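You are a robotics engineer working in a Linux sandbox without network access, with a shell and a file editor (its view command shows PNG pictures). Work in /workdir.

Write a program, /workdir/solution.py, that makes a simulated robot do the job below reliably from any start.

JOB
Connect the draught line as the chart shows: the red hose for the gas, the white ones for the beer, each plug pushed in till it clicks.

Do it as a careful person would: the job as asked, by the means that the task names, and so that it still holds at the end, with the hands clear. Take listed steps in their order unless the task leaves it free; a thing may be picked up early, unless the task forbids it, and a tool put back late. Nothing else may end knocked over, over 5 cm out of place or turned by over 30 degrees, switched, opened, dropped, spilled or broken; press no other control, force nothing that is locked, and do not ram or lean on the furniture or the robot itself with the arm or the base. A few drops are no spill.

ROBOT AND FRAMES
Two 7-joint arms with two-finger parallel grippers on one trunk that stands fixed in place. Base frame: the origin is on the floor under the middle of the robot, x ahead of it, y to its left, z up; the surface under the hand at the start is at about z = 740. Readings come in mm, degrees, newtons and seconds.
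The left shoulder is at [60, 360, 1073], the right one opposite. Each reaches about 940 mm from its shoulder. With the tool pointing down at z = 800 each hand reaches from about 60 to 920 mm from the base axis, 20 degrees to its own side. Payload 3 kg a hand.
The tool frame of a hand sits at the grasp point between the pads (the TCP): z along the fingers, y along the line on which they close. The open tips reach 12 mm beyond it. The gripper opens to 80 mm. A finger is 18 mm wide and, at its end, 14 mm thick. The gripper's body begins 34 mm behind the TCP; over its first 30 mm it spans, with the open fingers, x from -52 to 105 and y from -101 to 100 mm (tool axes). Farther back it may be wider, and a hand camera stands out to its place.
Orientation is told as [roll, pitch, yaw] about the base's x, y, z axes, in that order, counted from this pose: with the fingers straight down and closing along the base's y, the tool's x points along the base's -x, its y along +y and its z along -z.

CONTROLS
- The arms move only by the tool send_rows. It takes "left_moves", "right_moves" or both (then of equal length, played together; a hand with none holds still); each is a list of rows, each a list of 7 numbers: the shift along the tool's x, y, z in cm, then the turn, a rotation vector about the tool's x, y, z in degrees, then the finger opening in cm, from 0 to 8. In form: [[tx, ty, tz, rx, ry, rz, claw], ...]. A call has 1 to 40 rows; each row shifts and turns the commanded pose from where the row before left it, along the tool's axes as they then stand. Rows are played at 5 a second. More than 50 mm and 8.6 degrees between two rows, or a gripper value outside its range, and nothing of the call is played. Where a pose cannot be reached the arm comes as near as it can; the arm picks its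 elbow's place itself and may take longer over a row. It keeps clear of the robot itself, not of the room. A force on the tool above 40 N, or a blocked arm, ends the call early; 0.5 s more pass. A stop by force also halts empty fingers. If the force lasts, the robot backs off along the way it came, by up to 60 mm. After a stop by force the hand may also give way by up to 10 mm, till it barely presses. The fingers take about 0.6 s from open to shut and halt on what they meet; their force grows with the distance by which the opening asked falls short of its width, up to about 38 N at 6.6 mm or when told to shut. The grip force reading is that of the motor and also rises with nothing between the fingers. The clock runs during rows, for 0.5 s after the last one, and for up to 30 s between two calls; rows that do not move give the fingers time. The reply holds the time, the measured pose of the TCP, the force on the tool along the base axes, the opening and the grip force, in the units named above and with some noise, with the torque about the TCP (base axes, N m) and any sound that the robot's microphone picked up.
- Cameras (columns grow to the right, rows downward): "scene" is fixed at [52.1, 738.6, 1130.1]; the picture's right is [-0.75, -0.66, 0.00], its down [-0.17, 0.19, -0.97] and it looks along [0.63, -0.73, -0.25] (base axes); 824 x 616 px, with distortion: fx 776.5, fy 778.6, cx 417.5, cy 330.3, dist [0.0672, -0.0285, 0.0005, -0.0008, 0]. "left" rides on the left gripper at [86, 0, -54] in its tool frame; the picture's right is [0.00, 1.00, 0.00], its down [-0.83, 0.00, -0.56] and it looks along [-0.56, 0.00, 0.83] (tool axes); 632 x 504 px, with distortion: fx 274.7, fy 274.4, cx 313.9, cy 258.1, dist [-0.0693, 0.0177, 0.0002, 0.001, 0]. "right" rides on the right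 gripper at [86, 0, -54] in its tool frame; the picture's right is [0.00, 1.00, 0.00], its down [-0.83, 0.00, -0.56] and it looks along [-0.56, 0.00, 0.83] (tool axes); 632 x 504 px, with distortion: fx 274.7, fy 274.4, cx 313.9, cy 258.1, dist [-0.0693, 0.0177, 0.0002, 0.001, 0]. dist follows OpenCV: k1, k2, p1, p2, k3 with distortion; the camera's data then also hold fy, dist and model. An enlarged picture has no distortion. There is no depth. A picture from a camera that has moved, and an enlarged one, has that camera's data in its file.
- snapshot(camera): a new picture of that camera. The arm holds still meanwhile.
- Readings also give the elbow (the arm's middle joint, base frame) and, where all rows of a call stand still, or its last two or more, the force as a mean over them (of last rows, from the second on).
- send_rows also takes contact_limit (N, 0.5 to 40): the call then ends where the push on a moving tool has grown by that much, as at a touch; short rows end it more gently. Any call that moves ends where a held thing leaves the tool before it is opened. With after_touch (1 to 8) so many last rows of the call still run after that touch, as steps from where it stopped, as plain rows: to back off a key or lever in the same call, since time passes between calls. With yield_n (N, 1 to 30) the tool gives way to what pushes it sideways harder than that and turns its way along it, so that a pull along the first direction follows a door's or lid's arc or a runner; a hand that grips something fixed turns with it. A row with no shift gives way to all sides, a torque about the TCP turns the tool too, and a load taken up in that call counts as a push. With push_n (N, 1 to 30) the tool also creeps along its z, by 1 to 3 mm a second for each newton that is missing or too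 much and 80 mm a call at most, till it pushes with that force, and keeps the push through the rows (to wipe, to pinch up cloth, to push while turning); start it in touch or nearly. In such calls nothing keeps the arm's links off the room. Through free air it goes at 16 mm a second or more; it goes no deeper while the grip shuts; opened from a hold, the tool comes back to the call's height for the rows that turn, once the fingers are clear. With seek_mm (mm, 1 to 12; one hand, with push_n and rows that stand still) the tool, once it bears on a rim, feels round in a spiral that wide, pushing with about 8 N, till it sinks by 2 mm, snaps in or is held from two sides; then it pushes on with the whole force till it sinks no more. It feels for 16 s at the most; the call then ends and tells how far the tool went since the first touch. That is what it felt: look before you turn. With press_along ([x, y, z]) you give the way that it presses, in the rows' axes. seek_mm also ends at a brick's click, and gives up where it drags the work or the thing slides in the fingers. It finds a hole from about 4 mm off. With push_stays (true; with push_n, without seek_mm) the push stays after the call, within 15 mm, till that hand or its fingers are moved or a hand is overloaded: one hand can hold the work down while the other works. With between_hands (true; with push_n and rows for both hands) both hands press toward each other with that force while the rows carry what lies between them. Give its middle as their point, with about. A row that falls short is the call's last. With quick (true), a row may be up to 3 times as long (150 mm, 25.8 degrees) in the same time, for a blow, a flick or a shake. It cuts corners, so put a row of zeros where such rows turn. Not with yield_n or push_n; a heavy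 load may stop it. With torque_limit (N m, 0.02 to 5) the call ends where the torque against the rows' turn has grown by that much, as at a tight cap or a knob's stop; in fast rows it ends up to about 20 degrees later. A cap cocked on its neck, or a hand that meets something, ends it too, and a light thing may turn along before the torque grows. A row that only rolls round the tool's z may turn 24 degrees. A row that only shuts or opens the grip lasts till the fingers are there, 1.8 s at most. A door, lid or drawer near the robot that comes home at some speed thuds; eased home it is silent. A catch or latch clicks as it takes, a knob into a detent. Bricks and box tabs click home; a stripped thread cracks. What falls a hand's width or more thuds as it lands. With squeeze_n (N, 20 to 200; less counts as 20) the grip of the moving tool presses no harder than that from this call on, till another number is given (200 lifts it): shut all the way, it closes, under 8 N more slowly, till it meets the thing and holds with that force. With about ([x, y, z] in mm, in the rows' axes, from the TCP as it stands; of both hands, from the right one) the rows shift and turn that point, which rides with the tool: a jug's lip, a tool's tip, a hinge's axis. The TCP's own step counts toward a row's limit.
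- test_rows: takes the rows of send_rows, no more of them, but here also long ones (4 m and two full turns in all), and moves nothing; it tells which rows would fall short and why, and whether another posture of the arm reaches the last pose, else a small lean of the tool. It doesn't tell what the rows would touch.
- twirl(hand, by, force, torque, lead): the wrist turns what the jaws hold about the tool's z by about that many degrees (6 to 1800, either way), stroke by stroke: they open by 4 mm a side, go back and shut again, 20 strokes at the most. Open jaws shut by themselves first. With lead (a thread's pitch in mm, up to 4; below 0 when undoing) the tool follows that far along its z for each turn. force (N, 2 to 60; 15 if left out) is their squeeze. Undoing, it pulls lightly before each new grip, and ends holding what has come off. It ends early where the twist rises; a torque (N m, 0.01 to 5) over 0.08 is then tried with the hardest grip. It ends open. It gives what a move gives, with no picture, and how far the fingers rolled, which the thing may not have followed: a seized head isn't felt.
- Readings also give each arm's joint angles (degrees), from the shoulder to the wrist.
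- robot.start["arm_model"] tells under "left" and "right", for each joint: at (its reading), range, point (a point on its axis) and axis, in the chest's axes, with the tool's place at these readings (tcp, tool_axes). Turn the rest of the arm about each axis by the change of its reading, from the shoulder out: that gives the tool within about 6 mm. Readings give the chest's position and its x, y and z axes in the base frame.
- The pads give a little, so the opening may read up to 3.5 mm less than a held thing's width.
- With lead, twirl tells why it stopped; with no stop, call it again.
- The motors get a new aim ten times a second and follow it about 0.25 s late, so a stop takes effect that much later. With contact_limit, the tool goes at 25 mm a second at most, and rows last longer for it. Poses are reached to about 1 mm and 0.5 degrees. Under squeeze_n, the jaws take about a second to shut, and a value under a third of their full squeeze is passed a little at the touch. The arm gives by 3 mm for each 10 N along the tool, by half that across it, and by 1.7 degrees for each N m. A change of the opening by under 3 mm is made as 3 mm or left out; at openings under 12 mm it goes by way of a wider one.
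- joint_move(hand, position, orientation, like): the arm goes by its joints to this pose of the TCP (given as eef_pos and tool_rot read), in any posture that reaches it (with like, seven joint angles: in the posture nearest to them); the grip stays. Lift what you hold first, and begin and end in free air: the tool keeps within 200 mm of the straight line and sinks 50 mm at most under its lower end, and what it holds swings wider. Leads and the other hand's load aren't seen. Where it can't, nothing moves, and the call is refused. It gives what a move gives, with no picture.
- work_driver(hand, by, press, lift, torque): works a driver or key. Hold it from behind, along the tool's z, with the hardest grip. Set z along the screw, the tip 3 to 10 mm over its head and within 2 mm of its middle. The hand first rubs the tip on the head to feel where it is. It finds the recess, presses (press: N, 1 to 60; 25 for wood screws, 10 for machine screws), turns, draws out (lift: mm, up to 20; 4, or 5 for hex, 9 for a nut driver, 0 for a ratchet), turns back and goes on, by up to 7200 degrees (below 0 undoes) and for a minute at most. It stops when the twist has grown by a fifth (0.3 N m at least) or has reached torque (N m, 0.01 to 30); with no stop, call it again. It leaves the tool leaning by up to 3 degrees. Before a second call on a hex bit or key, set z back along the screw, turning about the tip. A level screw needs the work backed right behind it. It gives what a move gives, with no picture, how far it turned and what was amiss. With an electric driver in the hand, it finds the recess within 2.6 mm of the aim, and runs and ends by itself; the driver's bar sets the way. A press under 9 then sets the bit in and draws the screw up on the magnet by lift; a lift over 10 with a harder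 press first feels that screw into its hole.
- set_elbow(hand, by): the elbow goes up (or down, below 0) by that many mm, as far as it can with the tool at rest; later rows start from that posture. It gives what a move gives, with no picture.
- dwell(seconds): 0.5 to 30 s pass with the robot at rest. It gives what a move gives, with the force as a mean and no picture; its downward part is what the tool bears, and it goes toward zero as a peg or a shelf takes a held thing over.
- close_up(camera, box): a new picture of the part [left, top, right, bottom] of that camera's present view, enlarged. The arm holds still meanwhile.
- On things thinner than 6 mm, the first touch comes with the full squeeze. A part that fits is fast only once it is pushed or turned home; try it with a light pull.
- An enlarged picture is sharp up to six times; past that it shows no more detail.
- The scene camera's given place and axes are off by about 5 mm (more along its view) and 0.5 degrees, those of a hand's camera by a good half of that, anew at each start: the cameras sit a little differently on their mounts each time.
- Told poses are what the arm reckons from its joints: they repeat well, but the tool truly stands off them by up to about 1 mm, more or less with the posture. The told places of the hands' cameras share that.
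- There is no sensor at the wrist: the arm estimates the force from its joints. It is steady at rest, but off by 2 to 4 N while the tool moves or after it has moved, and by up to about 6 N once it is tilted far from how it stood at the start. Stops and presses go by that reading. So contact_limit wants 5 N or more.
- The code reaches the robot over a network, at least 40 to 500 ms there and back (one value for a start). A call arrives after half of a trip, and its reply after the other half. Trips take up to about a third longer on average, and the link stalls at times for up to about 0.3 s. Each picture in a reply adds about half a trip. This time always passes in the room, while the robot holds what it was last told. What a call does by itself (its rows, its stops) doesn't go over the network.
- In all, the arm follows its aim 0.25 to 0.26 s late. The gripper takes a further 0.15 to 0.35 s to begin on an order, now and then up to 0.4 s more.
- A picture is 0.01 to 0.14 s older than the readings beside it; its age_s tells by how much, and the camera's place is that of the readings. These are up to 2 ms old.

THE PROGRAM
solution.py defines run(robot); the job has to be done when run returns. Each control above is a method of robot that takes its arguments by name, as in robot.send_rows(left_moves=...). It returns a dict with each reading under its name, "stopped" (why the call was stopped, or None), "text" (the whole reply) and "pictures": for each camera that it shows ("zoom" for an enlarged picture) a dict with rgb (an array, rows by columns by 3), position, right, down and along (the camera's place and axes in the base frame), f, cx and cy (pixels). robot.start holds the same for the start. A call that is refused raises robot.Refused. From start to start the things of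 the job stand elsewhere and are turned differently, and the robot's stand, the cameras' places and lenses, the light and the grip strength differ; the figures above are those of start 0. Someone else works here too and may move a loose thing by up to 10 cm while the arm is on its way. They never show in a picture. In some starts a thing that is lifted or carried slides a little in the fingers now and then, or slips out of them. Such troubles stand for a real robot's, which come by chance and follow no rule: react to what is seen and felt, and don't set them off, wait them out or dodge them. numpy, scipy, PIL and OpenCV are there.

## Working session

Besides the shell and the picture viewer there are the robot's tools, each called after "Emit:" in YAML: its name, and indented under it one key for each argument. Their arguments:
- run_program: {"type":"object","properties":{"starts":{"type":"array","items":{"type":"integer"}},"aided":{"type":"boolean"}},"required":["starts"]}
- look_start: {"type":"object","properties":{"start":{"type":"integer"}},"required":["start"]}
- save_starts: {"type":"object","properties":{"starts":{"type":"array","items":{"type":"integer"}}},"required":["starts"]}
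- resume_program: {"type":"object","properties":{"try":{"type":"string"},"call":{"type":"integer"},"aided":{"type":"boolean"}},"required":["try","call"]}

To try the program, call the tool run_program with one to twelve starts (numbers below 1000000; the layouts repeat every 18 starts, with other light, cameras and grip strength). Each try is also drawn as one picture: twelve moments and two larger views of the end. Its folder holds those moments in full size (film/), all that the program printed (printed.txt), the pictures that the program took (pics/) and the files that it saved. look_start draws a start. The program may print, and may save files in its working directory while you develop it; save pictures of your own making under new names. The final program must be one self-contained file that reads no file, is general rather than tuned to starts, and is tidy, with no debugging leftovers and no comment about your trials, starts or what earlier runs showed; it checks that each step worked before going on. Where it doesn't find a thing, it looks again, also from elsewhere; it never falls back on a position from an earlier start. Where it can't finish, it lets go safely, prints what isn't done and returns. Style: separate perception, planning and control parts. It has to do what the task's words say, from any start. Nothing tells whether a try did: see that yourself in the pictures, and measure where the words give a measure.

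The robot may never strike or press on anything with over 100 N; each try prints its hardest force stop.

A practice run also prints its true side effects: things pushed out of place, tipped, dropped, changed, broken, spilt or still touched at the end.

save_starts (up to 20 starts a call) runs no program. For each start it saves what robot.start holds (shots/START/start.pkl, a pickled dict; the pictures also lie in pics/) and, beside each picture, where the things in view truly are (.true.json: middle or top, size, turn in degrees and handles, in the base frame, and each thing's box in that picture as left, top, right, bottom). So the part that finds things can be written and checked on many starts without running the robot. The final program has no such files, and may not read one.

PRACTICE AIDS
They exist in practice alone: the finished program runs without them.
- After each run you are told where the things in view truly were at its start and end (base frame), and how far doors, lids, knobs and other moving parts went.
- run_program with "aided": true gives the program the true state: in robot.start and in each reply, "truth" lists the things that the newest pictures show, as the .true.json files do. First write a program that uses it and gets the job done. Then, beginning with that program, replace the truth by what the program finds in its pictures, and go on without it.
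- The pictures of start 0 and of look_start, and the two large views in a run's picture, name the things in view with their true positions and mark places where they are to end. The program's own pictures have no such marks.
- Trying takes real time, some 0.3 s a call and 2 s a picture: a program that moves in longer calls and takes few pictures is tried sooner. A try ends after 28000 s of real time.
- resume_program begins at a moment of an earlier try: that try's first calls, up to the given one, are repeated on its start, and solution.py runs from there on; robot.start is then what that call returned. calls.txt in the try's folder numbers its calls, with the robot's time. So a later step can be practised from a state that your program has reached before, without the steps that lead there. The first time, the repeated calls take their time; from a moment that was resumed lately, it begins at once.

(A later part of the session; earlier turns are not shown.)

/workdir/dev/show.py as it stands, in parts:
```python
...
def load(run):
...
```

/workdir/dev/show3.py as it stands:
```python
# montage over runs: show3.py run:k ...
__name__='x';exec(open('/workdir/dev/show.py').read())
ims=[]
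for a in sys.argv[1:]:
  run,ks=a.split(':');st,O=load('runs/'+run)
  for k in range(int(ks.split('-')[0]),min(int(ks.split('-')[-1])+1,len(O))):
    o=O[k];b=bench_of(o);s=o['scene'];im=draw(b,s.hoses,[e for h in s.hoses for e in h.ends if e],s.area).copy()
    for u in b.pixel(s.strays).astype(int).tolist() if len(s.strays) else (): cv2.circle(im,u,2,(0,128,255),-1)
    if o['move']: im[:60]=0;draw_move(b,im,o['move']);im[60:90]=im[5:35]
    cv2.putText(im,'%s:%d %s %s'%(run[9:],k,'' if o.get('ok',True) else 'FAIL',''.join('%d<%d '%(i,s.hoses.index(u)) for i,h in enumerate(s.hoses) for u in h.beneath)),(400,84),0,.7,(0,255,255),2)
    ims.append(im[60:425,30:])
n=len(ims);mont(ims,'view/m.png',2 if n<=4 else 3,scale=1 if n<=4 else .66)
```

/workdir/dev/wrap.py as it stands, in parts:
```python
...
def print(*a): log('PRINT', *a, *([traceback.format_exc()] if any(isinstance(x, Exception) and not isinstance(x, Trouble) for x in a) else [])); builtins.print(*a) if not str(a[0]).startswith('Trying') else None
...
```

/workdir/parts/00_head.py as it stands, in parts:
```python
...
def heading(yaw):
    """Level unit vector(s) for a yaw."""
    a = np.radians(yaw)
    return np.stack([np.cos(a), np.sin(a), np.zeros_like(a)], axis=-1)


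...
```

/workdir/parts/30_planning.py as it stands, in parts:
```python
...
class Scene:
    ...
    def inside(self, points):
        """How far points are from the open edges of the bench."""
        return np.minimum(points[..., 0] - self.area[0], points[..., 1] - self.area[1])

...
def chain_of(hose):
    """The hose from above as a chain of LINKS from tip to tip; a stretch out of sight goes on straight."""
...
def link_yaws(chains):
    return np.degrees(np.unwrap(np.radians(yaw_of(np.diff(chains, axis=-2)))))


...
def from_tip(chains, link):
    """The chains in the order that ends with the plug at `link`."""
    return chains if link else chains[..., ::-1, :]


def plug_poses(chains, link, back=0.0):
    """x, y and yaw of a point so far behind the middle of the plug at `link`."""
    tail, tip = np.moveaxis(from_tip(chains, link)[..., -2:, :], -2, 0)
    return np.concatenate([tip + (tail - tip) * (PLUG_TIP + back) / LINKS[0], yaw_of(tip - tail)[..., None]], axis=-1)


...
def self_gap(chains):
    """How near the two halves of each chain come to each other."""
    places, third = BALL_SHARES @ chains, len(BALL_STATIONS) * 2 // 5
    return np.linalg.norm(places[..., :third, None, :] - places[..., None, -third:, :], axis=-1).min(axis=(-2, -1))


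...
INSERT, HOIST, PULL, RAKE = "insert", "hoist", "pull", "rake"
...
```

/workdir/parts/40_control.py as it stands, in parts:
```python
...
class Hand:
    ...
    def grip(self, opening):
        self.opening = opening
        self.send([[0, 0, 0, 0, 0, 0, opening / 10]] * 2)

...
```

Emit:
run_program:
  starts: [194,195,196,198,199,200,215,208,202,203,214,209]

```text
start 194: the program ran to its end; ended at 903 s after 363 calls; force stops 1, the hardest at 40 N; side effects: none; picture: runs/071_start194/film.png
truly, at the start (base frame, mm): red hose middle [696.0, 418.0, 744.0]; hose plug middle [688.0, 302.0, 748.0], turned 15.0 degrees; hose plug middle [743.0, 306.0, 748.0], turned 5.0 degrees; white hose middle [638.0, 315.0, 748.0]; hose plug middle [563.0, 206.0, 748.0], turned -24.0 degrees; hose plug middle [613.0, 181.0, 748.0], turned -7.0 degrees; white hose middle [706.0, 23.0, 748.0]; hose plug middle [660.0, 148.0, 748.0], turned 27.0 degrees; hose plug middle [715.0, 156.0, 748.0], turned 127.0 degrees; white hose middle [643.0, -144.0, 744.0]; hose plug middle [636.0, -10.0, 748.0], turned -5.0 degrees; hose plug middle [691.0, -19.0, 748.0], turned 12.0 degrees; notched divider middle [615.0, 495.0, 780.0], turned 0.0 degrees
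truly, at the end (base frame, mm): red hose middle [664.0, 340.0, 770.0]; hose plug middle [779.0, 299.0, 792.0], turned -68.0 degrees; hose plug middle [779.0, 400.0, 792.0], turned -90.0 degrees; white hose middle [669.0, 111.0, 776.0]; hose plug middle [779.0, -26.0, 792.0], turned -88.0 degrees; hose plug middle [779.0, 251.0, 792.0], turned 129.0 degrees; white hose middle [659.0, 32.0, 770.0]; hose plug middle [779.0, 137.0, 792.0], turned 8.0 degrees; hose plug middle [779.0, -74.0, 792.0], turned -89.0 degrees; white hose middle [665.0, -48.0, 768.0]; hose plug middle [779.0, 73.0, 792.0], turned 103.0 degrees; hose plug middle [779.0, -170.0, 792.0], turned -68.0 degrees; notched divider middle [615.0, 495.0, 780.0], turned 0.0 degrees; thumb nut middle [562.0, 580.0, 747.0], turned -90.0 degrees
All four lines are connected.
hrhIIhhIIhIIpII presses 0 cpu 94

start 195: the program ran to its end; ended at 1057 s after 399 calls; force stops 0; side effects: none; picture: runs/071_start195/film.png
truly, at the start (base frame, mm): red hose middle [647.0, 281.0, 744.0]; hose plug middle [660.0, 148.0, 748.0], turned 20.0 degrees; hose plug middle [713.0, 164.0, 748.0], turned 21.0 degrees; white hose middle [596.0, 352.0, 747.0]; hose plug middle [553.0, 231.0, 748.0], turned 171.0 degrees; hose plug middle [609.0, 225.0, 748.0], turned -14.0 degrees; white hose middle [729.0, -200.0, 744.0]; hose plug middle [702.0, -66.0, 748.0], turned 8.0 degrees; hose plug middle [763.0, -72.0, 748.0], turned 3.0 degrees; white hose middle [615.0, -176.0, 744.0]; hose plug middle [564.0, -52.0, 748.0], turned 14.0 degrees; hose plug middle [620.0, -42.0, 748.0], turned 14.0 degrees; notched divider middle [615.0, 445.0, 780.0], turned 0.0 degrees; stubby bottle middle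 [747.0, 457.0, 824.0], turned -15.0 degrees; stubby bottle middle [747.0, 543.0, 824.0], turned -40.0 degrees; thumb nut middle [562.0, 530.0, 747.0], turned -90.0 degrees
truly, at the end (base frame, mm): red hose middle [651.0, 301.0, 771.0]; hose plug middle [779.0, 249.0, 792.0], turned -90.0 degrees; hose plug middle [779.0, 350.0, 792.0], turned -90.0 degrees; white hose middle [668.0, 63.0, 776.0]; hose plug middle [779.0, -76.0, 792.0], turned 117.0 degrees; hose plug middle [779.0, 201.0, 792.0], turned 15.0 degrees; white hose middle [665.0, -97.0, 769.0]; hose plug middle [779.0, 23.0, 792.0], turned -33.0 degrees; hose plug middle [779.0, -220.0, 792.0], turned -158.0 degrees; white hose middle [660.0, -18.0, 769.0]; hose plug middle [779.0, 87.0, 792.0], turned -76.0 degrees; hose plug middle [779.0, -124.0, 792.0], turned -73.0 degrees; thumb nut middle [562.0, 530.0, 747.0], turned -90.0 degrees; notched divider middle [615.0, 445.0, 780.0], turned 0.0 degrees; thumb nut middle [562.0, 585.0, 747.0], turned -90.0 degrees
All four lines are connected.
hhrIpIhIIph!hhIIII presses 0 cpu 97

start 196: the program ran to its end; ended at 667 s after 315 calls; force stops 1, the hardest at 40 N; side effects: none; picture: runs/071_start196/film.png
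truly, at the start (base frame, mm): red hose middle [754.0, 225.0, 744.0]; hose plug middle [701.0, 113.0, 748.0], turned -24.0 degrees; hose plug middle [750.0, 87.0, 748.0], turned -17.0 degrees; white hose middle [607.0, 156.0, 744.0]; hose plug middle [565.0, 28.0, 748.0], turned -3.0 degrees; hose plug middle [621.0, 22.0, 748.0], turned -2.0 degrees; white hose middle [744.0, -126.0, 744.0]; hose plug middle [690.0, -6.0, 748.0], turned 23.0 degrees; hose plug middle [743.0, 10.0, 748.0], turned 24.0 degrees; white hose middle [565.0, -197.0, 744.0]; hose plug middle [577.0, -64.0, 748.0], turned -13.0 degrees; hose plug middle [631.0, -81.0, 748.0], turned -14.0 degrees; notched divider middle [615.0, 395.0, 780.0], turned 0.0 degrees; stubby bottle middle [747.0, 407.0, 824.0], turned -15.0 degrees; thumb nut middle [562.0, 480.0, 747.0], turned -90.0 degrees; locking peg middle [617.0, 496.0, 749.0], turned -90.0 degrees
truly, at the end (base frame, mm): red hose middle [655.0, 229.0, 769.0]; hose plug middle [779.0, 199.0, 792.0], turned -89.0 degrees; hose plug middle [779.0, 300.0, 792.0], turned -90.0 degrees; white hose middle [669.0, 13.0, 775.0]; hose plug middle [779.0, -126.0, 792.0], turned 14.0 degrees; hose plug middle [779.0, 151.0, 792.0], turned -116.0 degrees; white hose middle [664.0, -145.0, 772.0]; hose plug middle [779.0, -27.0, 792.0], turned -84.0 degrees; hose plug middle [779.0, -270.0, 792.0], turned -3.0 degrees; white hose middle [660.0, -68.0, 768.0]; hose plug middle [779.0, 37.0, 792.0], turned -73.0 degrees; hose plug middle [779.0, -174.0, 792.0], turned 85.0 degrees; thumb nut middle [562.0, 480.0, 747.0], turned -90.0 degrees; thumb nut middle [562.0, 535.0, 747.0], turned -90.0 degrees; notched divider middle [615.0, 395.0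, 780.0], turned 0.0 degrees
All four lines are connected.
r!hIIpIIrhIIII presses 0 cpu 69

start 198: the program ran to its end; ended at 589 s after 286 calls; force stops 0; side effects: none; picture: runs/071_start198/film.png
truly, at the start (base frame, mm): red hose middle [642.0, 176.0, 744.0]; hose plug middle [573.0, 66.0, 748.0], turned -22.0 degrees; hose plug middle [622.0, 40.0, 748.0], turned -19.0 degrees; white hose middle [482.0, 223.0, 744.0]; hose plug middle [448.0, 93.0, 748.0], turned 1.0 degrees; hose plug middle [504.0, 90.0, 748.0], turned 1.0 degrees; white hose middle [599.0, -208.0, 744.0]; hose plug middle [579.0, -75.0, 748.0], turned 0.0 degrees; hose plug middle [635.0, -79.0, 748.0], turned 0.0 degrees; white hose middle [491.0, -154.0, 744.0]; hose plug middle [476.0, -20.0, 748.0], turned -2.0 degrees; hose plug middle [532.0, -26.0, 748.0], turned -2.0 degrees; stubby bottle middle [647.0, 407.0, 824.0], turned -15.0 degrees; notched divider middle [515.0, 395.0, 780.0], turned 0.0 degrees; stubby bottle middle [647.0, 493.0, 824.0], turned -40.0 degrees; stubby bottle middle [733.0, 407.0, 824.0], turned -65.0 degrees
truly, at the end (base frame, mm): red hose middle [552.0, 239.0, 769.0]; hose plug middle [679.0, 199.0, 792.0], turned -90.0 degrees; hose plug middle [679.0, 300.0, 792.0], turned -90.0 degrees; white hose middle [569.0, 13.0, 774.0]; hose plug middle [679.0, -126.0, 792.0], turned -76.0 degrees; hose plug middle [679.0, 151.0, 792.0], turned -113.0 degrees; white hose middle [565.0, -148.0, 768.0]; hose plug middle [679.0, -27.0, 792.0], turned -16.0 degrees; hose plug middle [679.0, -270.0, 792.0], turned -80.0 degrees; white hose middle [560.0, -68.0, 769.0]; hose plug middle [679.0, 37.0, 792.0], turned -88.0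 degrees; hose plug middle [679.0, -174.0, 792.0], turned -56.0 degrees; thumb nut middle [462.0, 480.0, 747.0], turned -90.0 degrees; notched divider middle [515.0, 395.0, 780.0], turned 0.0 degrees; thumb nut middle [462.0, 535.0, 747.0], turned -90.0 degrees; locking peg middle [517.0, 496.0, 749.0], turned -90.0 degrees
All four lines are connected.
hIIhIIpIIII presses 0 cpu 46

start 199: the program ran to its end; ended at 853 s after 351 calls; force stops 0; side effects: none; picture: runs/071_start199/film.png
truly, at the start (base frame, mm): red hose middle [579.0, 228.0, 744.0]; hose plug middle [540.0, 99.0, 748.0], turned -2.0 degrees; hose plug middle [596.0, 94.0, 748.0], turned -1.0 degrees; white hose middle [449.0, 239.0, 744.0]; hose plug middle [424.0, 115.0, 748.0], turned -8.0 degrees; hose plug middle [480.0, 107.0, 748.0], turned -6.0 degrees; white hose middle [588.0, -121.0, 744.0]; hose plug middle [514.0, -18.0, 748.0], turned 40.0 degrees; hose plug middle [560.0, 14.0, 748.0], turned 43.0 degrees; white hose middle [382.0, -263.0, 744.0]; hose plug middle [429.0, -137.0, 748.0], turned -30.0 degrees; hose plug middle [476.0, -167.0, 748.0], turned -29.0 degrees; stubby bottle middle [597.0, 357.0, 824.0], turned -15.0 degrees; notched divider middle [465.0, 345.0, 780.0], turned 0.0 degrees; stubby bottle middle [683.0, 357.0, 824.0], turned -65.0 degrees; stubby bottle middle [597.0, 443.0, 824.0], turned -40.0 degrees
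truly, at the end (base frame, mm): red hose middle [501.0, 202.0, 771.0]; hose plug middle [629.0, 149.0, 792.0], turned -90.0 degrees; hose plug middle [629.0, 250.0, 792.0], turned -90.0 degrees; white hose middle [518.0, -42.0, 774.0]; hose plug middle [629.0, -176.0, 792.0], turned 90.0 degrees; hose plug middle [629.0, 101.0, 792.0], turned 93.0 degrees; white hose middle [514.0, -190.0, 773.0]; hose plug middle [629.0, -77.0, 792.0], turned -88.0 degrees; hose plug middle [629.0, -320.0, 792.0], turned -77.0 degrees; white hose middle [510.0, -118.0, 768.0]; hose plug middle [629.0, -13.0, 792.0], turned -78.0 degrees; hose plug middle [629.0, -224.0, 792.0], turned -60.0 degrees; notched divider middle [465.0, 345.0, 780.0], turned 0.0 degrees; locking peg middle [467.0, 446.0, 749.0], turned -90.0 degrees; stubby bottle middle [597.0, 443.0, 824.0], turned -40.0 degrees; locking peg middle [515.0, 462.0, 749.0], turned -90.0 degrees
All four lines are connected.
hIIpIIhrhIpIhII presses 0 cpu 63

start 200: the program ran to its end; ended at 845 s after 372 calls; force stops 0; side effects: none; picture: runs/071_start200/film.png
truly, at the start (base frame, mm): red hose middle [576.0, 358.0, 744.0]; hose plug middle [570.0, 230.0, 748.0], turned 23.0 degrees; hose plug middle [622.0, 250.0, 748.0], turned 20.0 degrees; white hose middle [442.0, 266.0, 744.0]; hose plug middle [447.0, 132.0, 748.0], turned 18.0 degrees; hose plug middle [501.0, 145.0, 748.0], turned 18.0 degrees; white hose middle [513.0, -42.0, 744.0]; hose plug middle [562.0, 84.0, 748.0], turned -28.0 degrees; hose plug middle [610.0, 51.0, 748.0], turned -28.0 degrees; white hose middle [471.0, -85.0, 746.0]; hose plug middle [439.0, 44.0, 748.0], turned 1.0 degrees; hose plug middle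 [500.0, 47.0, 749.0], turned -23.0 degrees; stubby bottle middle [647.0, 457.0, 824.0], turned -15.0 degrees; stubby bottle middle [733.0, 457.0, 824.0], turned -65.0 degrees; notched divider middle [515.0, 445.0, 780.0], turned 0.0 degrees; stubby bottle middle [647.0, 543.0, 824.0], turned -40.0 degrees
truly, at the end (base frame, mm): red hose middle [561.0, 321.0, 773.0]; hose plug middle [679.0, 249.0, 792.0], turned -87.0 degrees; hose plug middle [679.0, 350.0, 792.0], turned -90.0 degrees; white hose middle [569.0, 63.0, 774.0]; hose plug middle [679.0, -76.0, 792.0], turned -89.0 degrees; hose plug middle [679.0, 201.0, 792.0], turned 173.0 degrees; white hose middle [565.0, -98.0, 768.0]; hose plug middle [679.0, 23.0, 792.0], turned 83.0 degrees; hose plug middle [679.0, -220.0, 792.0], turned 94.0 degrees; white hose middle [560.0, -18.0, 769.0]; hose plug middle [679.0, 87.0, 792.0], turned -81.0 degrees; hose plug middle [679.0, -124.0, 792.0], turned -103.0 degrees; notched divider middle [515.0, 445.0, 780.0], turned 0.0 degrees; thumb nut middle [462.0, 530.0, 747.0], turned -90.0 degrees; thumb nut middle [462.0, 585.0, 747.0], turned -90.0 degrees; locking peg middle [517.0, 546.0, 749.0], turned -90.0 degrees
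All four lines are connected.
hIpIpppIpIpIIIpI presses 0 cpu 104

start 215: the program ran to its end; ended at 818 s after 344 calls; force stops 0; side effects: none; picture: runs/071_start215/film.png
truly, at the start (base frame, mm): red hose middle [586.0, 163.0, 744.0]; hose plug middle [527.0, 43.0, 748.0], turned -11.0 degrees; hose plug middle [582.0, 29.0, 748.0], turned -10.0 degrees; white hose middle [447.0, 218.0, 744.0]; hose plug middle [392.0, 96.0, 748.0], turned -9.0 degrees; hose plug middle [446.0, 84.0, 748.0], turned -9.0 degrees; white hose middle [468.0, -176.0, 746.0]; hose plug middle [524.0, -53.0, 748.0], turned -35.0 degrees; hose plug middle [569.0, -88.0, 748.0], turned -28.0 degrees; white hose middle [413.0, -193.0, 745.0]; hose plug middle [401.0, -58.0, 748.0], turned 0.0 degrees; hose plug middle [446.0, -66.0, 749.0], turned -89.0 degrees; stubby bottle middle [597.0, 407.0, 824.0], turned -15.0 degrees; stubby bottle middle [683.0, 407.0, 824.0], turned -65.0 degrees; stubby bottle middle [597.0, 493.0, 824.0], turned -40.0 degrees; stubby bottle middle [683.0, 493.0, 824.0], turned -90.0 degrees
truly, at the end (base frame, mm): red hose middle [501.0, 250.0, 770.0]; hose plug middle [629.0, 199.0, 792.0], turned -90.0 degrees; hose plug middle [629.0, 300.0, 792.0], turned -89.0 degrees; white hose middle [519.0, 13.0, 773.0]; hose plug middle [629.0, -126.0, 792.0], turned -95.0 degrees; hose plug middle [629.0, 151.0, 792.0], turned 90.0 degrees; white hose middle [515.0, -148.0, 768.0]; hose plug middle [629.0, -27.0, 792.0], turned -72.0 degrees; hose plug middle [629.0, -270.0, 792.0], turned -40.0 degrees; white hose middle [510.0, -68.0, 768.0]; hose plug middle [629.0, 37.0, 792.0], turned 3.0 degrees; hose plug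 middle [629.0, -174.0, 792.0], turned 73.0 degrees; notched divider middle [465.0, 395.0, 780.0], turned 0.0 degrees; locking peg middle [467.0, 496.0, 749.0], turned -90.0 degrees; stubby bottle middle [597.0, 493.0, 824.0], turned -40.0 degrees; stubby bottle middle [597.0, 407.0, 824.0], turned -15.0 degrees
All four lines are connected.
hIIhppphIIIIII presses 0 cpu 125

start 208: the program ran to its end; ended at 734 s after 343 calls; force stops 0; side effects: none; picture: runs/071_start208/film.png
truly, at the start (base frame, mm): red hose middle [722.0, 279.0, 744.0]; hose plug middle [672.0, 154.0, 748.0], turned -6.0 degrees; hose plug middle [728.0, 145.0, 748.0], turned -6.0 degrees; white hose middle [600.0, 247.0, 744.0]; hose plug middle [542.0, 125.0, 748.0], turned -10.0 degrees; hose plug middle [596.0, 112.0, 748.0], turned -9.0 degrees; white hose middle [685.0, -181.0, 747.0]; hose plug middle [724.0, -52.0, 749.0], turned -40.0 degrees; hose plug middle [766.0, -77.0, 749.0], turned -53.0 degrees; white hose middle [684.0, -136.0, 746.0]; hose plug middle [576.0, -55.0, 749.0], turned -49.0 degrees; hose plug middle [623.0, -16.0, 748.0], turned 49.0 degrees; notched divider middle [615.0, 445.0, 780.0], turned 0.0 degrees; thumb nut middle [562.0, 530.0, 747.0], turned -90.0 degrees; stubby bottle middle [747.0, 457.0, 824.0], turned -15.0 degrees
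truly, at the end (base frame, mm): red hose middle [651.0, 300.0, 770.0]; hose plug middle [779.0, 249.0, 792.0], turned -91.0 degrees; hose plug middle [779.0, 350.0, 792.0], turned -90.0 degrees; white hose middle [669.0, 63.0, 774.0]; hose plug middle [779.0, -76.0, 792.0], turned -71.0 degrees; hose plug middle [779.0, 201.0, 792.0], turned 169.0 degrees; white hose middle [665.0, -98.0, 768.0]; hose plug middle [779.0, 23.0, 792.0], turned -62.0 degrees; hose plug middle [779.0, -220.0, 792.0], turned 5.0 degrees; white hose middle [660.0, -18.0, 769.0]; hose plug middle [779.0, 87.0, 792.0], turned 77.0 degrees; hose plug middle [779.0, -124.0, 792.0], turned 90.0 degrees; thumb nut middle [562.0, 530.0, 747.0], turned -90.0 degrees; notched divider middle [615.0, 445.0, 780.0], turned 0.0 degrees; thumb nut middle [562.0, 585.0, 747.0], turned -90.0 degrees
All four lines are connected.
hIIhIIIppppIII presses 0 cpu 73

start 202: the program ran to its end; ended at 735 s after 324 calls; force stops 1, the hardest at 40 N; side effects: none; picture: runs/071_start202/film.png
truly, at the start (base frame, mm): red hose middle [580.0, 205.0, 744.0]; hose plug middle [598.0, 72.0, 748.0], turned 23.0 degrees; hose plug middle [651.0, 91.0, 748.0], turned 23.0 degrees; white hose middle [484.0, 150.0, 744.0]; hose plug middle [457.0, 18.0, 748.0], turned 4.0 degrees; hose plug middle [513.0, 18.0, 748.0], turned 4.0 degrees; white hose middle [655.0, -266.0, 744.0]; hose plug middle [603.0, -156.0, 748.0], turned 36.0 degrees; hose plug middle [652.0, -128.0, 748.0], turned 38.0 degrees; white hose middle [506.0, -193.0, 744.0]; hose plug middle [447.0, -72.0, 748.0], turned 18.0 degrees; hose plug middle [501.0, -59.0, 748.0], turned 18.0 degrees; notched divider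 middle [515.0, 345.0, 780.0], turned 0.0 degrees; stubby bottle middle [647.0, 357.0, 824.0], turned -15.0 degrees; stubby bottle middle [733.0, 357.0, 824.0], turned -65.0 degrees; stubby bottle middle [647.0, 443.0, 824.0], turned -40.0 degrees
truly, at the end (base frame, mm): red hose middle [551.0, 200.0, 770.0]; hose plug middle [679.0, 149.0, 792.0], turned 96.0 degrees; hose plug middle [679.0, 250.0, 792.0], turned -89.0 degrees; white hose middle [568.0, -37.0, 776.0]; hose plug middle [679.0, -176.0, 792.0], turned -81.0 degrees; hose plug middle [679.0, 101.0, 792.0], turned -103.0 degrees; white hose middle [566.0, -199.0, 770.0]; hose plug middle [679.0, -78.0, 792.0], turned 6.0 degrees; hose plug middle [679.0, -320.0, 792.0], turned 34.0 degrees; white hose middle [560.0, -118.0, 771.0]; hose plug middle [679.0, -13.0, 792.0], turned -84.0 degrees; hose plug middle [679.0, -224.0, 792.0], turned -78.0 degrees; notched divider middle [515.0, 345.0, 780.0], turned 0.0 degrees; locking peg middle [517.0, 446.0, 749.0], turned -90.0 degrees; locking peg middle [565.0, 462.0, 749.0], turned -90.0 degrees; stubby bottle middle [647.0, 443.0, 824.0], turned -40.0 degrees
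All four lines are connected.
rh!rhIIphIIIIII presses 0 cpu 74

start 203: the program ran to its end; ended at 878 s after 394 calls; force stops 0; side effects: none; picture: runs/071_start203/film.png
truly, at the start (base frame, mm): red hose middle [718.0, 320.0, 744.0]; hose plug middle [655.0, 202.0, 748.0], turned -13.0 degrees; hose plug middle [708.0, 186.0, 748.0], turned -13.0 degrees; white hose middle [557.0, 283.0, 744.0]; hose plug middle [547.0, 149.0, 748.0], turned 11.0 degrees; hose plug middle [603.0, 156.0, 748.0], turned 12.0 degrees; white hose middle [670.0, -151.0, 746.0]; hose plug middle [693.0, -15.0, 749.0], turned -169.0 degrees; hose plug middle [765.0, -53.0, 748.0], turned 137.0 degrees; white hose middle [634.0, -71.0, 744.0]; hose plug middle [564.0, 47.0, 748.0], turned 22.0 degrees; hose plug middle [633.0, 64.0, 748.0], turned 18.0 degrees; notched divider middle [615.0, 495.0, 780.0], turned 0.0 degrees; stubby bottle middle [747.0, 507.0, 824.0], turned -15.0 degrees
truly, at the end (base frame, mm): red hose middle [651.0, 350.0, 770.0]; hose plug middle [779.0, 299.0, 792.0], turned -92.0 degrees; hose plug middle [779.0, 400.0, 792.0], turned -89.0 degrees; white hose middle [669.0, 113.0, 774.0]; hose plug middle [779.0, -26.0, 792.0], turned -84.0 degrees; hose plug middle [779.0, 251.0, 792.0], turned -147.0 degrees; white hose middle [665.0, -48.0, 768.0]; hose plug middle [779.0, 73.0, 792.0], turned 81.0 degrees; white hose middle [660.0, 32.0, 769.0]; hose plug middle [779.0, 137.0, 792.0], turned -75.0 degrees; hose plug middle [779.0, -74.0, 792.0], turned -2.0 degrees; notched divider middle [615.0, 495.0, 780.0], turned 0.0 degrees; thumb nut middle [562.0, 580.0, 747.0], turned -90.0 degrees
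All four lines are connected.
hIIph!ph!ppIIpIpIII presses 0 cpu 141

start 214: the program ran to its end; ended at 788 s after 328 calls; force stops 0; side effects: none; picture: runs/071_start214/film.png
truly, at the start (base frame, mm): red hose middle [754.0, 225.0, 744.0]; hose plug middle [701.0, 113.0, 748.0], turned -24.0 degrees; hose plug middle [750.0, 87.0, 748.0], turned -17.0 degrees; white hose middle [607.0, 156.0, 744.0]; hose plug middle [565.0, 28.0, 748.0], turned -3.0 degrees; hose plug middle [621.0, 22.0, 748.0], turned -2.0 degrees; white hose middle [744.0, -126.0, 744.0]; hose plug middle [690.0, -6.0, 748.0], turned 23.0 degrees; hose plug middle [743.0, 10.0, 748.0], turned 24.0 degrees; white hose middle [565.0, -197.0, 744.0]; hose plug middle [577.0, -64.0, 748.0], turned -13.0 degrees; hose plug middle [631.0, -81.0, 748.0], turned -14.0 degrees; notched divider middle [615.0, 395.0, 780.0], turned 0.0 degrees; stubby bottle middle [747.0, 407.0, 824.0], turned -15.0 degrees; thumb nut middle [562.0, 480.0, 747.0], turned -90.0 degrees; locking peg middle [617.0, 496.0, 749.0], turned -90.0 degrees
truly, at the end (base frame, mm): red hose middle [655.0, 227.0, 769.0]; hose plug middle [779.0, 199.0, 792.0], turned -89.0 degrees; hose plug middle [779.0, 300.0, 792.0], turned -89.0 degrees; white hose middle [669.0, 13.0, 775.0]; hose plug middle [779.0, 151.0, 792.0], turned -108.0 degrees; white hose middle [664.0, -145.0, 772.0]; hose plug middle [779.0, -27.0, 792.0], turned -73.0 degrees; hose plug middle [779.0, -270.0, 792.0], turned -37.0 degrees; white hose middle [660.0, -67.0, 768.0]; hose plug middle [779.0, 37.0, 792.0], turned 74.0 degrees; hose plug middle [779.0, -174.0, 792.0], turned -74.0 degrees; notched divider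 middle [615.0, 395.0, 780.0], turned 0.0 degrees
All four lines are connected.
rhIIpIIrhIIIpI presses 0 cpu 72

start 209: the program ran to its end; ended at 842 s after 324 calls; force stops 0; side effects: beer plug a on the floor; beer plug b on the floor; picture: runs/071_start209/film.png
truly, at the start (base frame, mm): red hose middle [664.0, 126.0, 751.0]; hose plug middle [654.0, -8.0, 748.0], turned 14.0 degrees; hose plug middle [709.0, 0.0, 748.0], turned 21.0 degrees; white hose middle [680.0, 252.0, 744.0]; hose plug middle [575.0, 169.0, 748.0], turned -36.0 degrees; hose plug middle [617.0, 133.0, 748.0], turned -28.0 degrees; white hose middle [684.0, -228.0, 744.0]; hose plug middle [660.0, -99.0, 748.0], turned 3.0 degrees; hose plug middle [707.0, -94.0, 748.0], turned 6.0 degrees; white hose middle [583.0, -285.0, 745.0]; hose plug middle [549.0, -166.0, 751.0], turned -62.0 degrees; hose plug middle [581.0, -153.0, 748.0], turned 168.0 degrees; notched divider middle [615.0, 345.0, 780.0], turned 0.0 degrees; stubby bottle middle [751.0, 366.0, 824.0], turned -17.0 degrees; thumb nut middle [562.0, 430.0, 747.0], turned -90.0 degrees; locking peg middle [617.0, 446.0, 749.0], turned -90.0 degrees
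truly, at the end (base frame, mm): red hose middle [651.0, 200.0, 772.0]; hose plug middle [779.0, 149.0, 792.0], turned -90.0 degrees; hose plug middle [779.0, 250.0, 792.0], turned -90.0 degrees; white hose middle [659.0, -119.0, 770.0]; hose plug middle [779.0, -224.0, 792.0], turned -152.0 degrees; hose plug middle [779.0, -13.0, 792.0], turned 85.0 degrees; white hose middle [665.0, -198.0, 769.0]; hose plug middle [779.0, -77.0, 792.0], turned -96.0 degrees; hose plug middle [779.0, -320.0, 792.0], turned -66.0 degrees; white hose middle [377.0, -45.0, 4.0]; hose plug middle [369.0, 91.0, 8.0], turned -1.0 degrees; hose plug middle [470.0, 65.0, 8.0], turned -27.0 degrees; thumb nut middle [562.0, 485.0, 747.0], turned -90.0 degrees; thumb nut middle [562.0, 430.0, 747.0], turned -90.0 degrees
Not done: KEG BEER to FILTER IN
hIIhhIpIpIIph presses 0 cpu 84
```

```bash
cd /workdir; export OMP_NUM_THREADS=1; python dev/show3.py 071_start209:10-13; awk '/^MOVE/{c++} c>=13' runs/071_start209/log.txt | cut -c1-230 | head -32
```

```text
MOVE hoist white right None link 0 [ 553.6 -165.9  114.5] cost 18.34 5.95 [577.7 -38.8 -62.4]
   756.3 r [ 553.5 -166.1  990.6] [-0.1, 0.0, 114.6] F [1.2, 0.3, -1.0] w 79.6 J [17, 2, 4, 128, 0, 49, -93]
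   758.3 r [ 553.7 -165.7  879.7] [0.1, 0.0, 114.6] F [0.0, 0.5, 1.3] w 24.8 J [20, 14, 1, 131, 0, 34, -92]
   FIT [ 551.2 -161.2  748.3] 112.2 pitch -0.0 from [ 553.6 -165.9  748.3] 114.5 q 0.98
   760.4 r [ 550.9 -161.3  808.4] [0.2, -0.1, 112.0] F [0.5, 0.4, -0.6] w 24.8 J [21, 24, 1, 130, 0, 25, -89]
   FIT [ 551.7 -162.1  750.2] 112.1 pitch 4.3 from [ 551.2 -161.2  748.3] 112.2 q 0.98
   TEST 19 True
   763.0 r [ 552.3 -162.3  803.2] [0.2, -0.1, 112.1] F [-0.5, 0.9, 0.6] w 24.8 J [20, 24, 1, 130, 0, 24, -89]
   765.8 r [ 552.1 -162.3  753.1] [0.2, -0.1, 112.1] F [0.5, -0.6, 1.6] w 24.8 J [20, 32, 1, 128, -1, 19, -89]
   767.4 r [ 552.  -162.4  752.9] [0.2, -0.1, 112.1] F [0.6, -0.5, 1.7] w 15.6 J [20, 32, 1, 128, -1, 19, -89]
   781.7 r [ 552.8 -165.7 1084. ] [-0.1, -0.1, 114.5] F [0.1, 1.6, -2.0] w 15.6 J [17, -3, 3, 120, 0, 62, -93]
   790.6 r [ 582.   -48.3 1116.6] [-0.2, -0.1, -48.8] F [0.6, -0.5, 0.3] w 15.6 J [26, 9, 4, 100, 0, 71, 80]
   796.0 r [577.2 -38.4 799. ] [0.0, 0.2, -62.4] F [-0.2, 0.4, -1.4] w 15.6 J [32, 34, 0, 113, 0, 32, 93]
   798.4 r [577.3 -39.  757.9] [-0.1, 0.2, -62.4] F [0.4, 0.9, 1.1] w 15.6 J [32, 39, 0, 111, 0, 28, 93]
   799.9 r [577.2 -39.  757.9] [-0.1, 0.2, -62.4] F [0.4, 1.1, 0.9] w 24.8 J [32, 39, 0, 111, 0, 28, 93]
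   803.4 r [576.5 -38.5 825.8] [-0.1, 0.2, -62.4] F [-0.1, 1.1, -1.2] w 24.8 J [32, 31, 0, 114, 0, 34, 93]
   810.8 r [576.9 -38.4 990.3] [-0.1, 0.2, -62.5] F [0.2, 1.4, -0.8] w 79.6 J [32, 15, 0, 111, 0, 54, 94] heard: thud, thud
   813.6 r [ 651.7  -33.3 1093.1] [0.0, 8.2, 0.1] F [0.6, -0.8, -0.9] w 79.6 J [25, 28, 3, 74, 2, 84, 27]
SCENE ('CO2 OUT', 'COOLER IN', 'COOLER OUT', 'FILTER OUT', 'KEG GAS', 'TAP IN') [('r', ['CO2 OUT', 'KEG GAS'], 444, 49, True, []), ('w', ['COOLER IN', 'FILTER OUT'], 439, 33, True, []), ('w', ['COOLER OUT', 'TAP IN'], 437, 33, Tru
PRINT Trying anew: no way to go on is in sight
   817.1 r [ 652.4   36.1 1092.4] [-0.1, 8.1, -0.1] F [0.3, 1.4, 0.3] w 79.6 J [31, 37, 1, 59, 3, 89, 32]
SCENE ('CO2 OUT', 'COOLER IN', 'COOLER OUT', 'FILTER OUT', 'KEG GAS', 'TAP IN') [('r', ['CO2 OUT', 'KEG GAS'], 441, 49, True, []), ('w', ['COOLER IN', 'FILTER OUT'], 439, 32, True, []), ('w', ['COOLER OUT', 'TAP IN'], 436, 32, Tru
PRINT Trying anew: no way to go on is in sight
   820.9 r [ 652.5 -103.7 1092.1] [0.1, 8.2, 0.0] F [2.3, 0.5, -0.6] w 79.6 J [23, 21, 0, 84, 3, 81, 21]
SCENE ('CO2 OUT', 'COOLER IN', 'COOLER OUT', 'FILTER OUT', 'KEG GAS', 'TAP IN') [('r', ['CO2 OUT', 'KEG GAS'], 446, 30, True, []), ('w', ['COOLER IN', 'FILTER OUT'], 435, 33, True, []), ('w', ['COOLER OUT', 'TAP IN'], 433, 33, Tru
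PRINT Trying anew: no way to go on is in sight
   826.0 r [ 349.4 -480.2 1119.7] [0.2, 0.0, 0.1] F [1.8, 0.9, -0.8] w 79.6 J [-22, -45, 0, 151, 0, 74, -22]
   829.1 l [ 653.9   91.9 1094.4] [-0.1, 7.9, 0.1] F [-1.0, -1.9, 0.2] w 79.6 J [22, 22, 1, 82, 2, 81, 23]
SCENE ('CO2 OUT', 'COOLER IN', 'COOLER OUT', 'FILTER OUT', 'KEG GAS', 'TAP IN') [('r', ['CO2 OUT', 'KEG GAS'], 442, 50, True, []), ('w', ['COOLER IN', 'FILTER OUT'], 439, 33, True, []), ('w', ['COOLER OUT', 'TAP IN'], 436, 33, Tru
PRINT Trying anew: no way to go on is in sight
   834.2 l [ 349.8  479.9 1119.8] [-0.1, 0.1, -0.2] F [0.8, -1.9, 0.8] w 79.6 J [-22, -45, 0, 151, 0, 74, -22]
   837.0 r [ 652.2 -163.3 1092.5] [-0.2, 7.9, -0.2] F [1.2, 0.0, -0.8] w 79.6 J [16, 17, 1, 90, 2, 79, 17]
```

View /workdir/view/m.png

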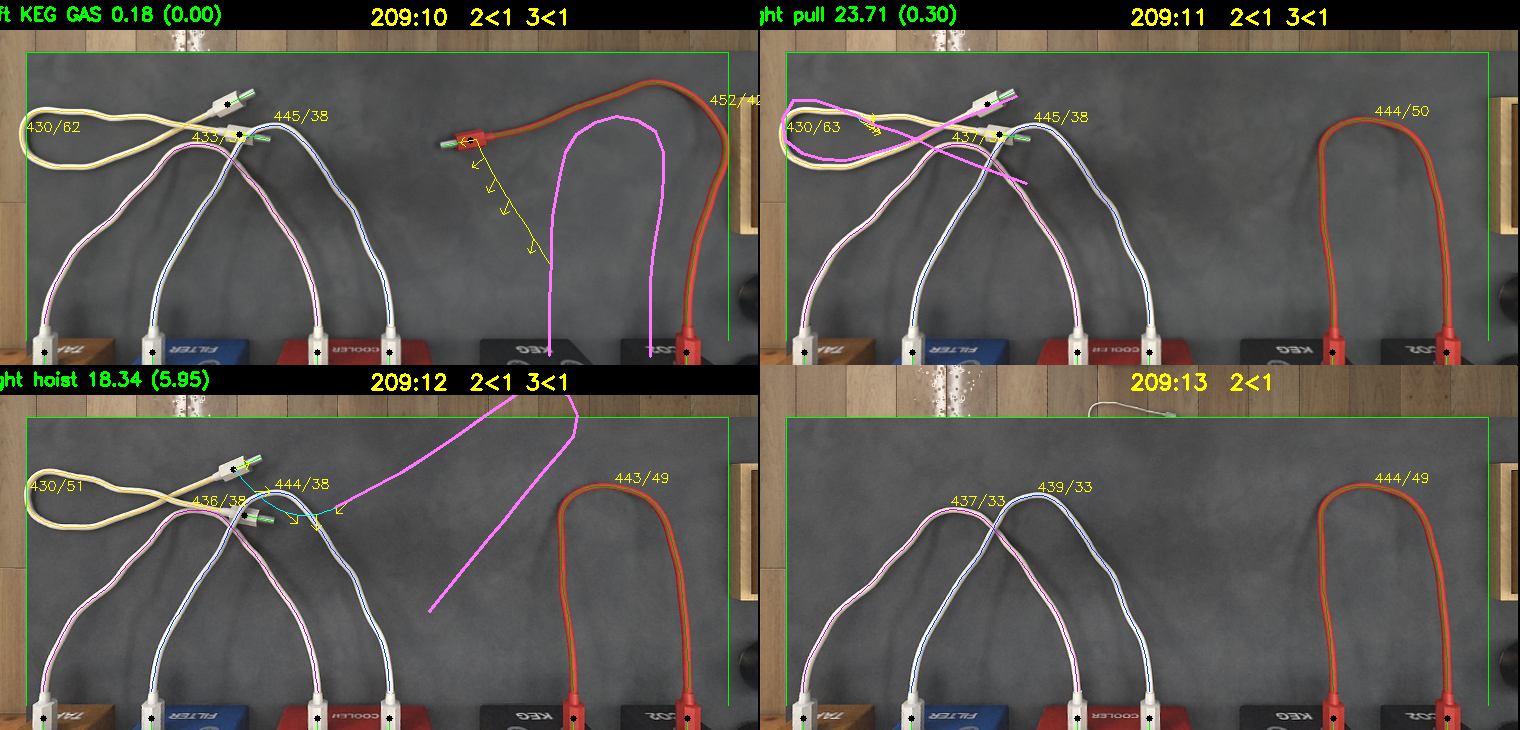

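```bash
cd /workdir; cat dev/show.py | head -30; cat > dev/t65.py <<'E'
__name__='x';exec(open('/workdir/dev/show.py').read())
import glob
R=[]
for f in sorted(glob.glob('runs/0[3-7]*/rec.pkl')):
    run=f[:-8]
    try: st,O=load(run)
    except Exception as e: continue
    for k,(o,n) in enumerate(zip(O,O[1:])):
        m=o['move']
        if not(m and o.get('ok') and m.grip.kind==HOIST): continue
        g=m.grip;pred=from_tip(m.outcome,g.link)[::-1]   # from held tip
        held=plug_poses(m.outcome,g.link);ch=chain_of(m.hose);turn=np.diff(link_yaws(ch)).sum()
        c=[(np.linalg.norm(e.centre[:2]-held[:2]),h,i) for h in n['scene'].hoses if h.colour==m.hose.colour and not h.ports for i,e in enumerate(h.ends) if e]
        d,h,i=min(c,key=lambda t:t[0]) if c else (999,None,0)
        side=np.sign((pred[-1]-held[:2])@heading(held[2]+90)[:2])
        fr=np.array([heading(held[2])[:2],side*heading(held[2]+90)[:2]])
        ins=o['scene'].inside(pred).min()
        if d>45: print(run,k,'lost',int(d),'crossed',self_gap(ch)<10,'turn',int(turn),'inside',int(ins));continue
        oc=chain_of(h);oc=oc[::-1] if i else oc
        free=(plug_poses(oc,21)[:2]-held[:2])@fr.T;bend=(oc[11]-held[:2])@fr.T
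        R.append((run,k,self_gap(ch)<10,abs(turn),*free,*bend,ins,h.ends[1] is not None,self_gap(oc),d))
pickle.dump(R,open('view/t65.pkl','wb'))
for cr in(0,1):
    A=np.array([r[4:8] for r in R if r[2]==cr],float);print('crossed',cr,len(A));print(np.percentile(A,[0,2,10,50,90,98,100],axis=0).round())
for r in R:
    if r[2] or r[5]<25: print(r[0][5:],r[1],r[2],*np.round(r[3:9]).astype(int),r[9],int(r[10]),int(r[11]))
print(np.percentile([r[8] for r in R],[0,5,10,25,50,75]).round())
E
OMP_NUM_THREADS=1 python dev/t65.py
```

```text
exec(open('/workdir/dev/lib.py').read())
def load(run):
    D=pickle.load(open(run+'/rec.pkl','rb'));out=[]
    for r in D['rec']:
        if r[0]=='bench': out.append(dict(tiles=r[1],args=r[2],move=None))
        if r[0]=='scene':
            s=r[1];o=out[-1];o['raw']=s
            o['scene']=Scene(s['sockets'],s['area'],[Hose(c,tuple(e and End(**e) for e in E),p,ce) for c,E,p,ce in s['hoses']],s['taken'],s.get('strays',np.zeros((0,3))))
            for h,b in zip(o['scene'].hoses,s.get('beneath',())): h.beneath=Counter(o['scene'].hoses[i] for i in b)
        if r[0]=='move' and 'kind' in r[1]['grip']:
            m=r[1];o=out[-1];o['move']=Move(o['scene'].hoses[m['hose']],Grip(**m['grip']),m['controls'],m['cost'],m['outcome']);o['ok']=m['ok']
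    return D['start'],[o for o in out if 'scene' in o]
def bench_of(o): return BenchMap([View(*t,o['raw']['mount']) for t in o['tiles']],*o['args'])
if __name__=='__main__':
    st,O=load(sys.argv[1]);ims=[]
    a,z=(int(sys.argv[2]),int(sys.argv[3])) if len(sys.argv)>2 else (0,99)
    for k,o in list(enumerate(O))[a:z]:
        b=bench_of(o);s=o['scene'];im=draw(b,s.hoses,[e for h in s.hoses for e in h.ends if e],s.area)
        im=im.copy()
        if o['move']:
            im[:60]=0;draw_move(b,im,o['move']);im[40:70]=im[5:35]
        cv2.putText(im,'%d %s'%(k,'' if o.get('ok',True) else 'FAILED'),(640,62),0,.7,(0,255,255),2)
        ims.append(im[40:])
    n=len(ims);mont(ims,'view/m.png',2 if n<=6 else 3,scale=1 if n<=6 else .8)
runs/032_start900004 0 lost 76 crossed False turn 180 inside 16
runs/032_start900004 1 lost 115 crossed False turn -184 inside 1
runs/032_start900004 2 lost 74 crossed False turn 189 inside 15
runs/032_start900029 1 lost 211 crossed False turn -178 inside 2
runs/032_start900029 2 lost 75 crossed False turn -179 inside -40
runs/032_start900047 0 lost 67 crossed True turn 217 inside -8
runs/032_start900047 2 lost 85 crossed False turn 189 inside 1
runs/032_start900065 2 lost 114 crossed False turn 183 inside 9
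runs/033_start101 15 lost 999 crossed False turn -9 inside -28
runs/061_start166 2 lost 999 crossed False turn 14 inside -1
runs/062_start181 0 lost 50 crossed False turn 180 inside 0
runs/063_start179 0 lost 66 crossed False turn 180 inside -3
runs/071_start209 12 lost 999 crossed True turn -216 inside -32
crossed 0 275
[[-474. -417. -238. -184.]
 [-362. -330. -234. -143.]
 [ -83.   48. -231.  -69.]
 [ -36.  112. -223.    3.]
 [   1.  148. -200.   30.]
 [  11.  167. -163.   94.]
 [ 161.  303.    9.  176.]]
crossed 1 13
[[-477.  -62. -238. -139.]
 [-403.  -62. -236. -114.]
 [-142.  -60. -230.  -30.]
 [ -35.   30. -225.    0.]
 [  -7.  128. -200.   49.]
 [  -2.  129. -170.   51.]
 [  -0.  129. -161.   52.]]
030_start900002 3 False 180 -13 -63 -199 51 4 True 4 7
030_start900002 4 True 219 -13 -56 -208 47 -5 True 3 0
030_start900002 5 True 219 -9 -60 -199 49 3 True 3 8
030_start900002 6 True 220 -19 -50 -206 48 -3 True 4 0
030_start900002 8 True 208 -19 -60 -207 52 7 True 5 2
030_start900002 11 True 242 -477 -62 -238 -34 -2 False 118 5
030_start900006 1 False 152 -178 -417 -118 -184 2 False 118 16
030_start900006 11 False 152 15 12 -209 44 -11 True 21 12
030_start900014 13 False 165 -474 16 -233 13 -43 False 118 8
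030_start900014 14 False 1 -5 14 -192 -33 -49 True 23 13
030_start900014 19 False 148 21 16 -204 12 -43 True 18 12
032_start900029 0 True 217 -7 25 -225 12 -52 True 20 2
032_start900047 1 False 180 -471 -43 -238 19 -3 False 116 2
032_start900065 0 True 217 0 30 -223 16 4 True 28 5
033_start99 15 False 7 -153 -49 -143 176 -15 True 77 5
038_start101 0 True 212 -38 126 -228 -3 3 True 66 2
039_start101 1 False 14 161 -362 9 -175 -18 False 118 6
043_start105 9 False 180 -333 -349 -176 -166 -18 False 118 4
043_start105 21 False 25 -64 -118 -212 29 -7 True 105 3
044_start119 12 True 213 -39 129 -229 -3 -14 True 67 0
044_start137 13 True 218 -41 125 -231 -6 -8 True 67 2
044_start155 13 True 211 -35 126 -228 0 -28 True 66 2
047_start120 9 False 163 -315 -340 -175 -143 -21 False 118 2
062_start174 9 False 167 -317 -338 -175 -143 -8 False 118 5
062_start181 8 True 196 -166 94 -161 -139 -3 True 72 3
070_start191 12 True 212 -46 129 -228 -12 -24 True 67 0
070_start192 5 False 180 -298 -351 -167 -149 18 False 118 3
070_start192 6 False 53 -75 -121 -192 85 -5 True 57 2
070_start192 10 False 147 -330 -321 -177 -136 -21 False 118 6
070_start197 3 False 188 11 20 -222 41 -5 True 16 1
071_start215 3 False 185 -385 -276 -205 -115 -3 False 118 18
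[-58. -24. -18.  -8.  -4.   1.]
```

```bash
cd /workdir; export OMP_NUM_THREADS=1; python dev/show3.py 043_start105:9-10 047_start120:9-10 062_start174:9-10 070_start192:5-6 070_start192:10-11 071_start215:3-4
```

```text
(no output)
```

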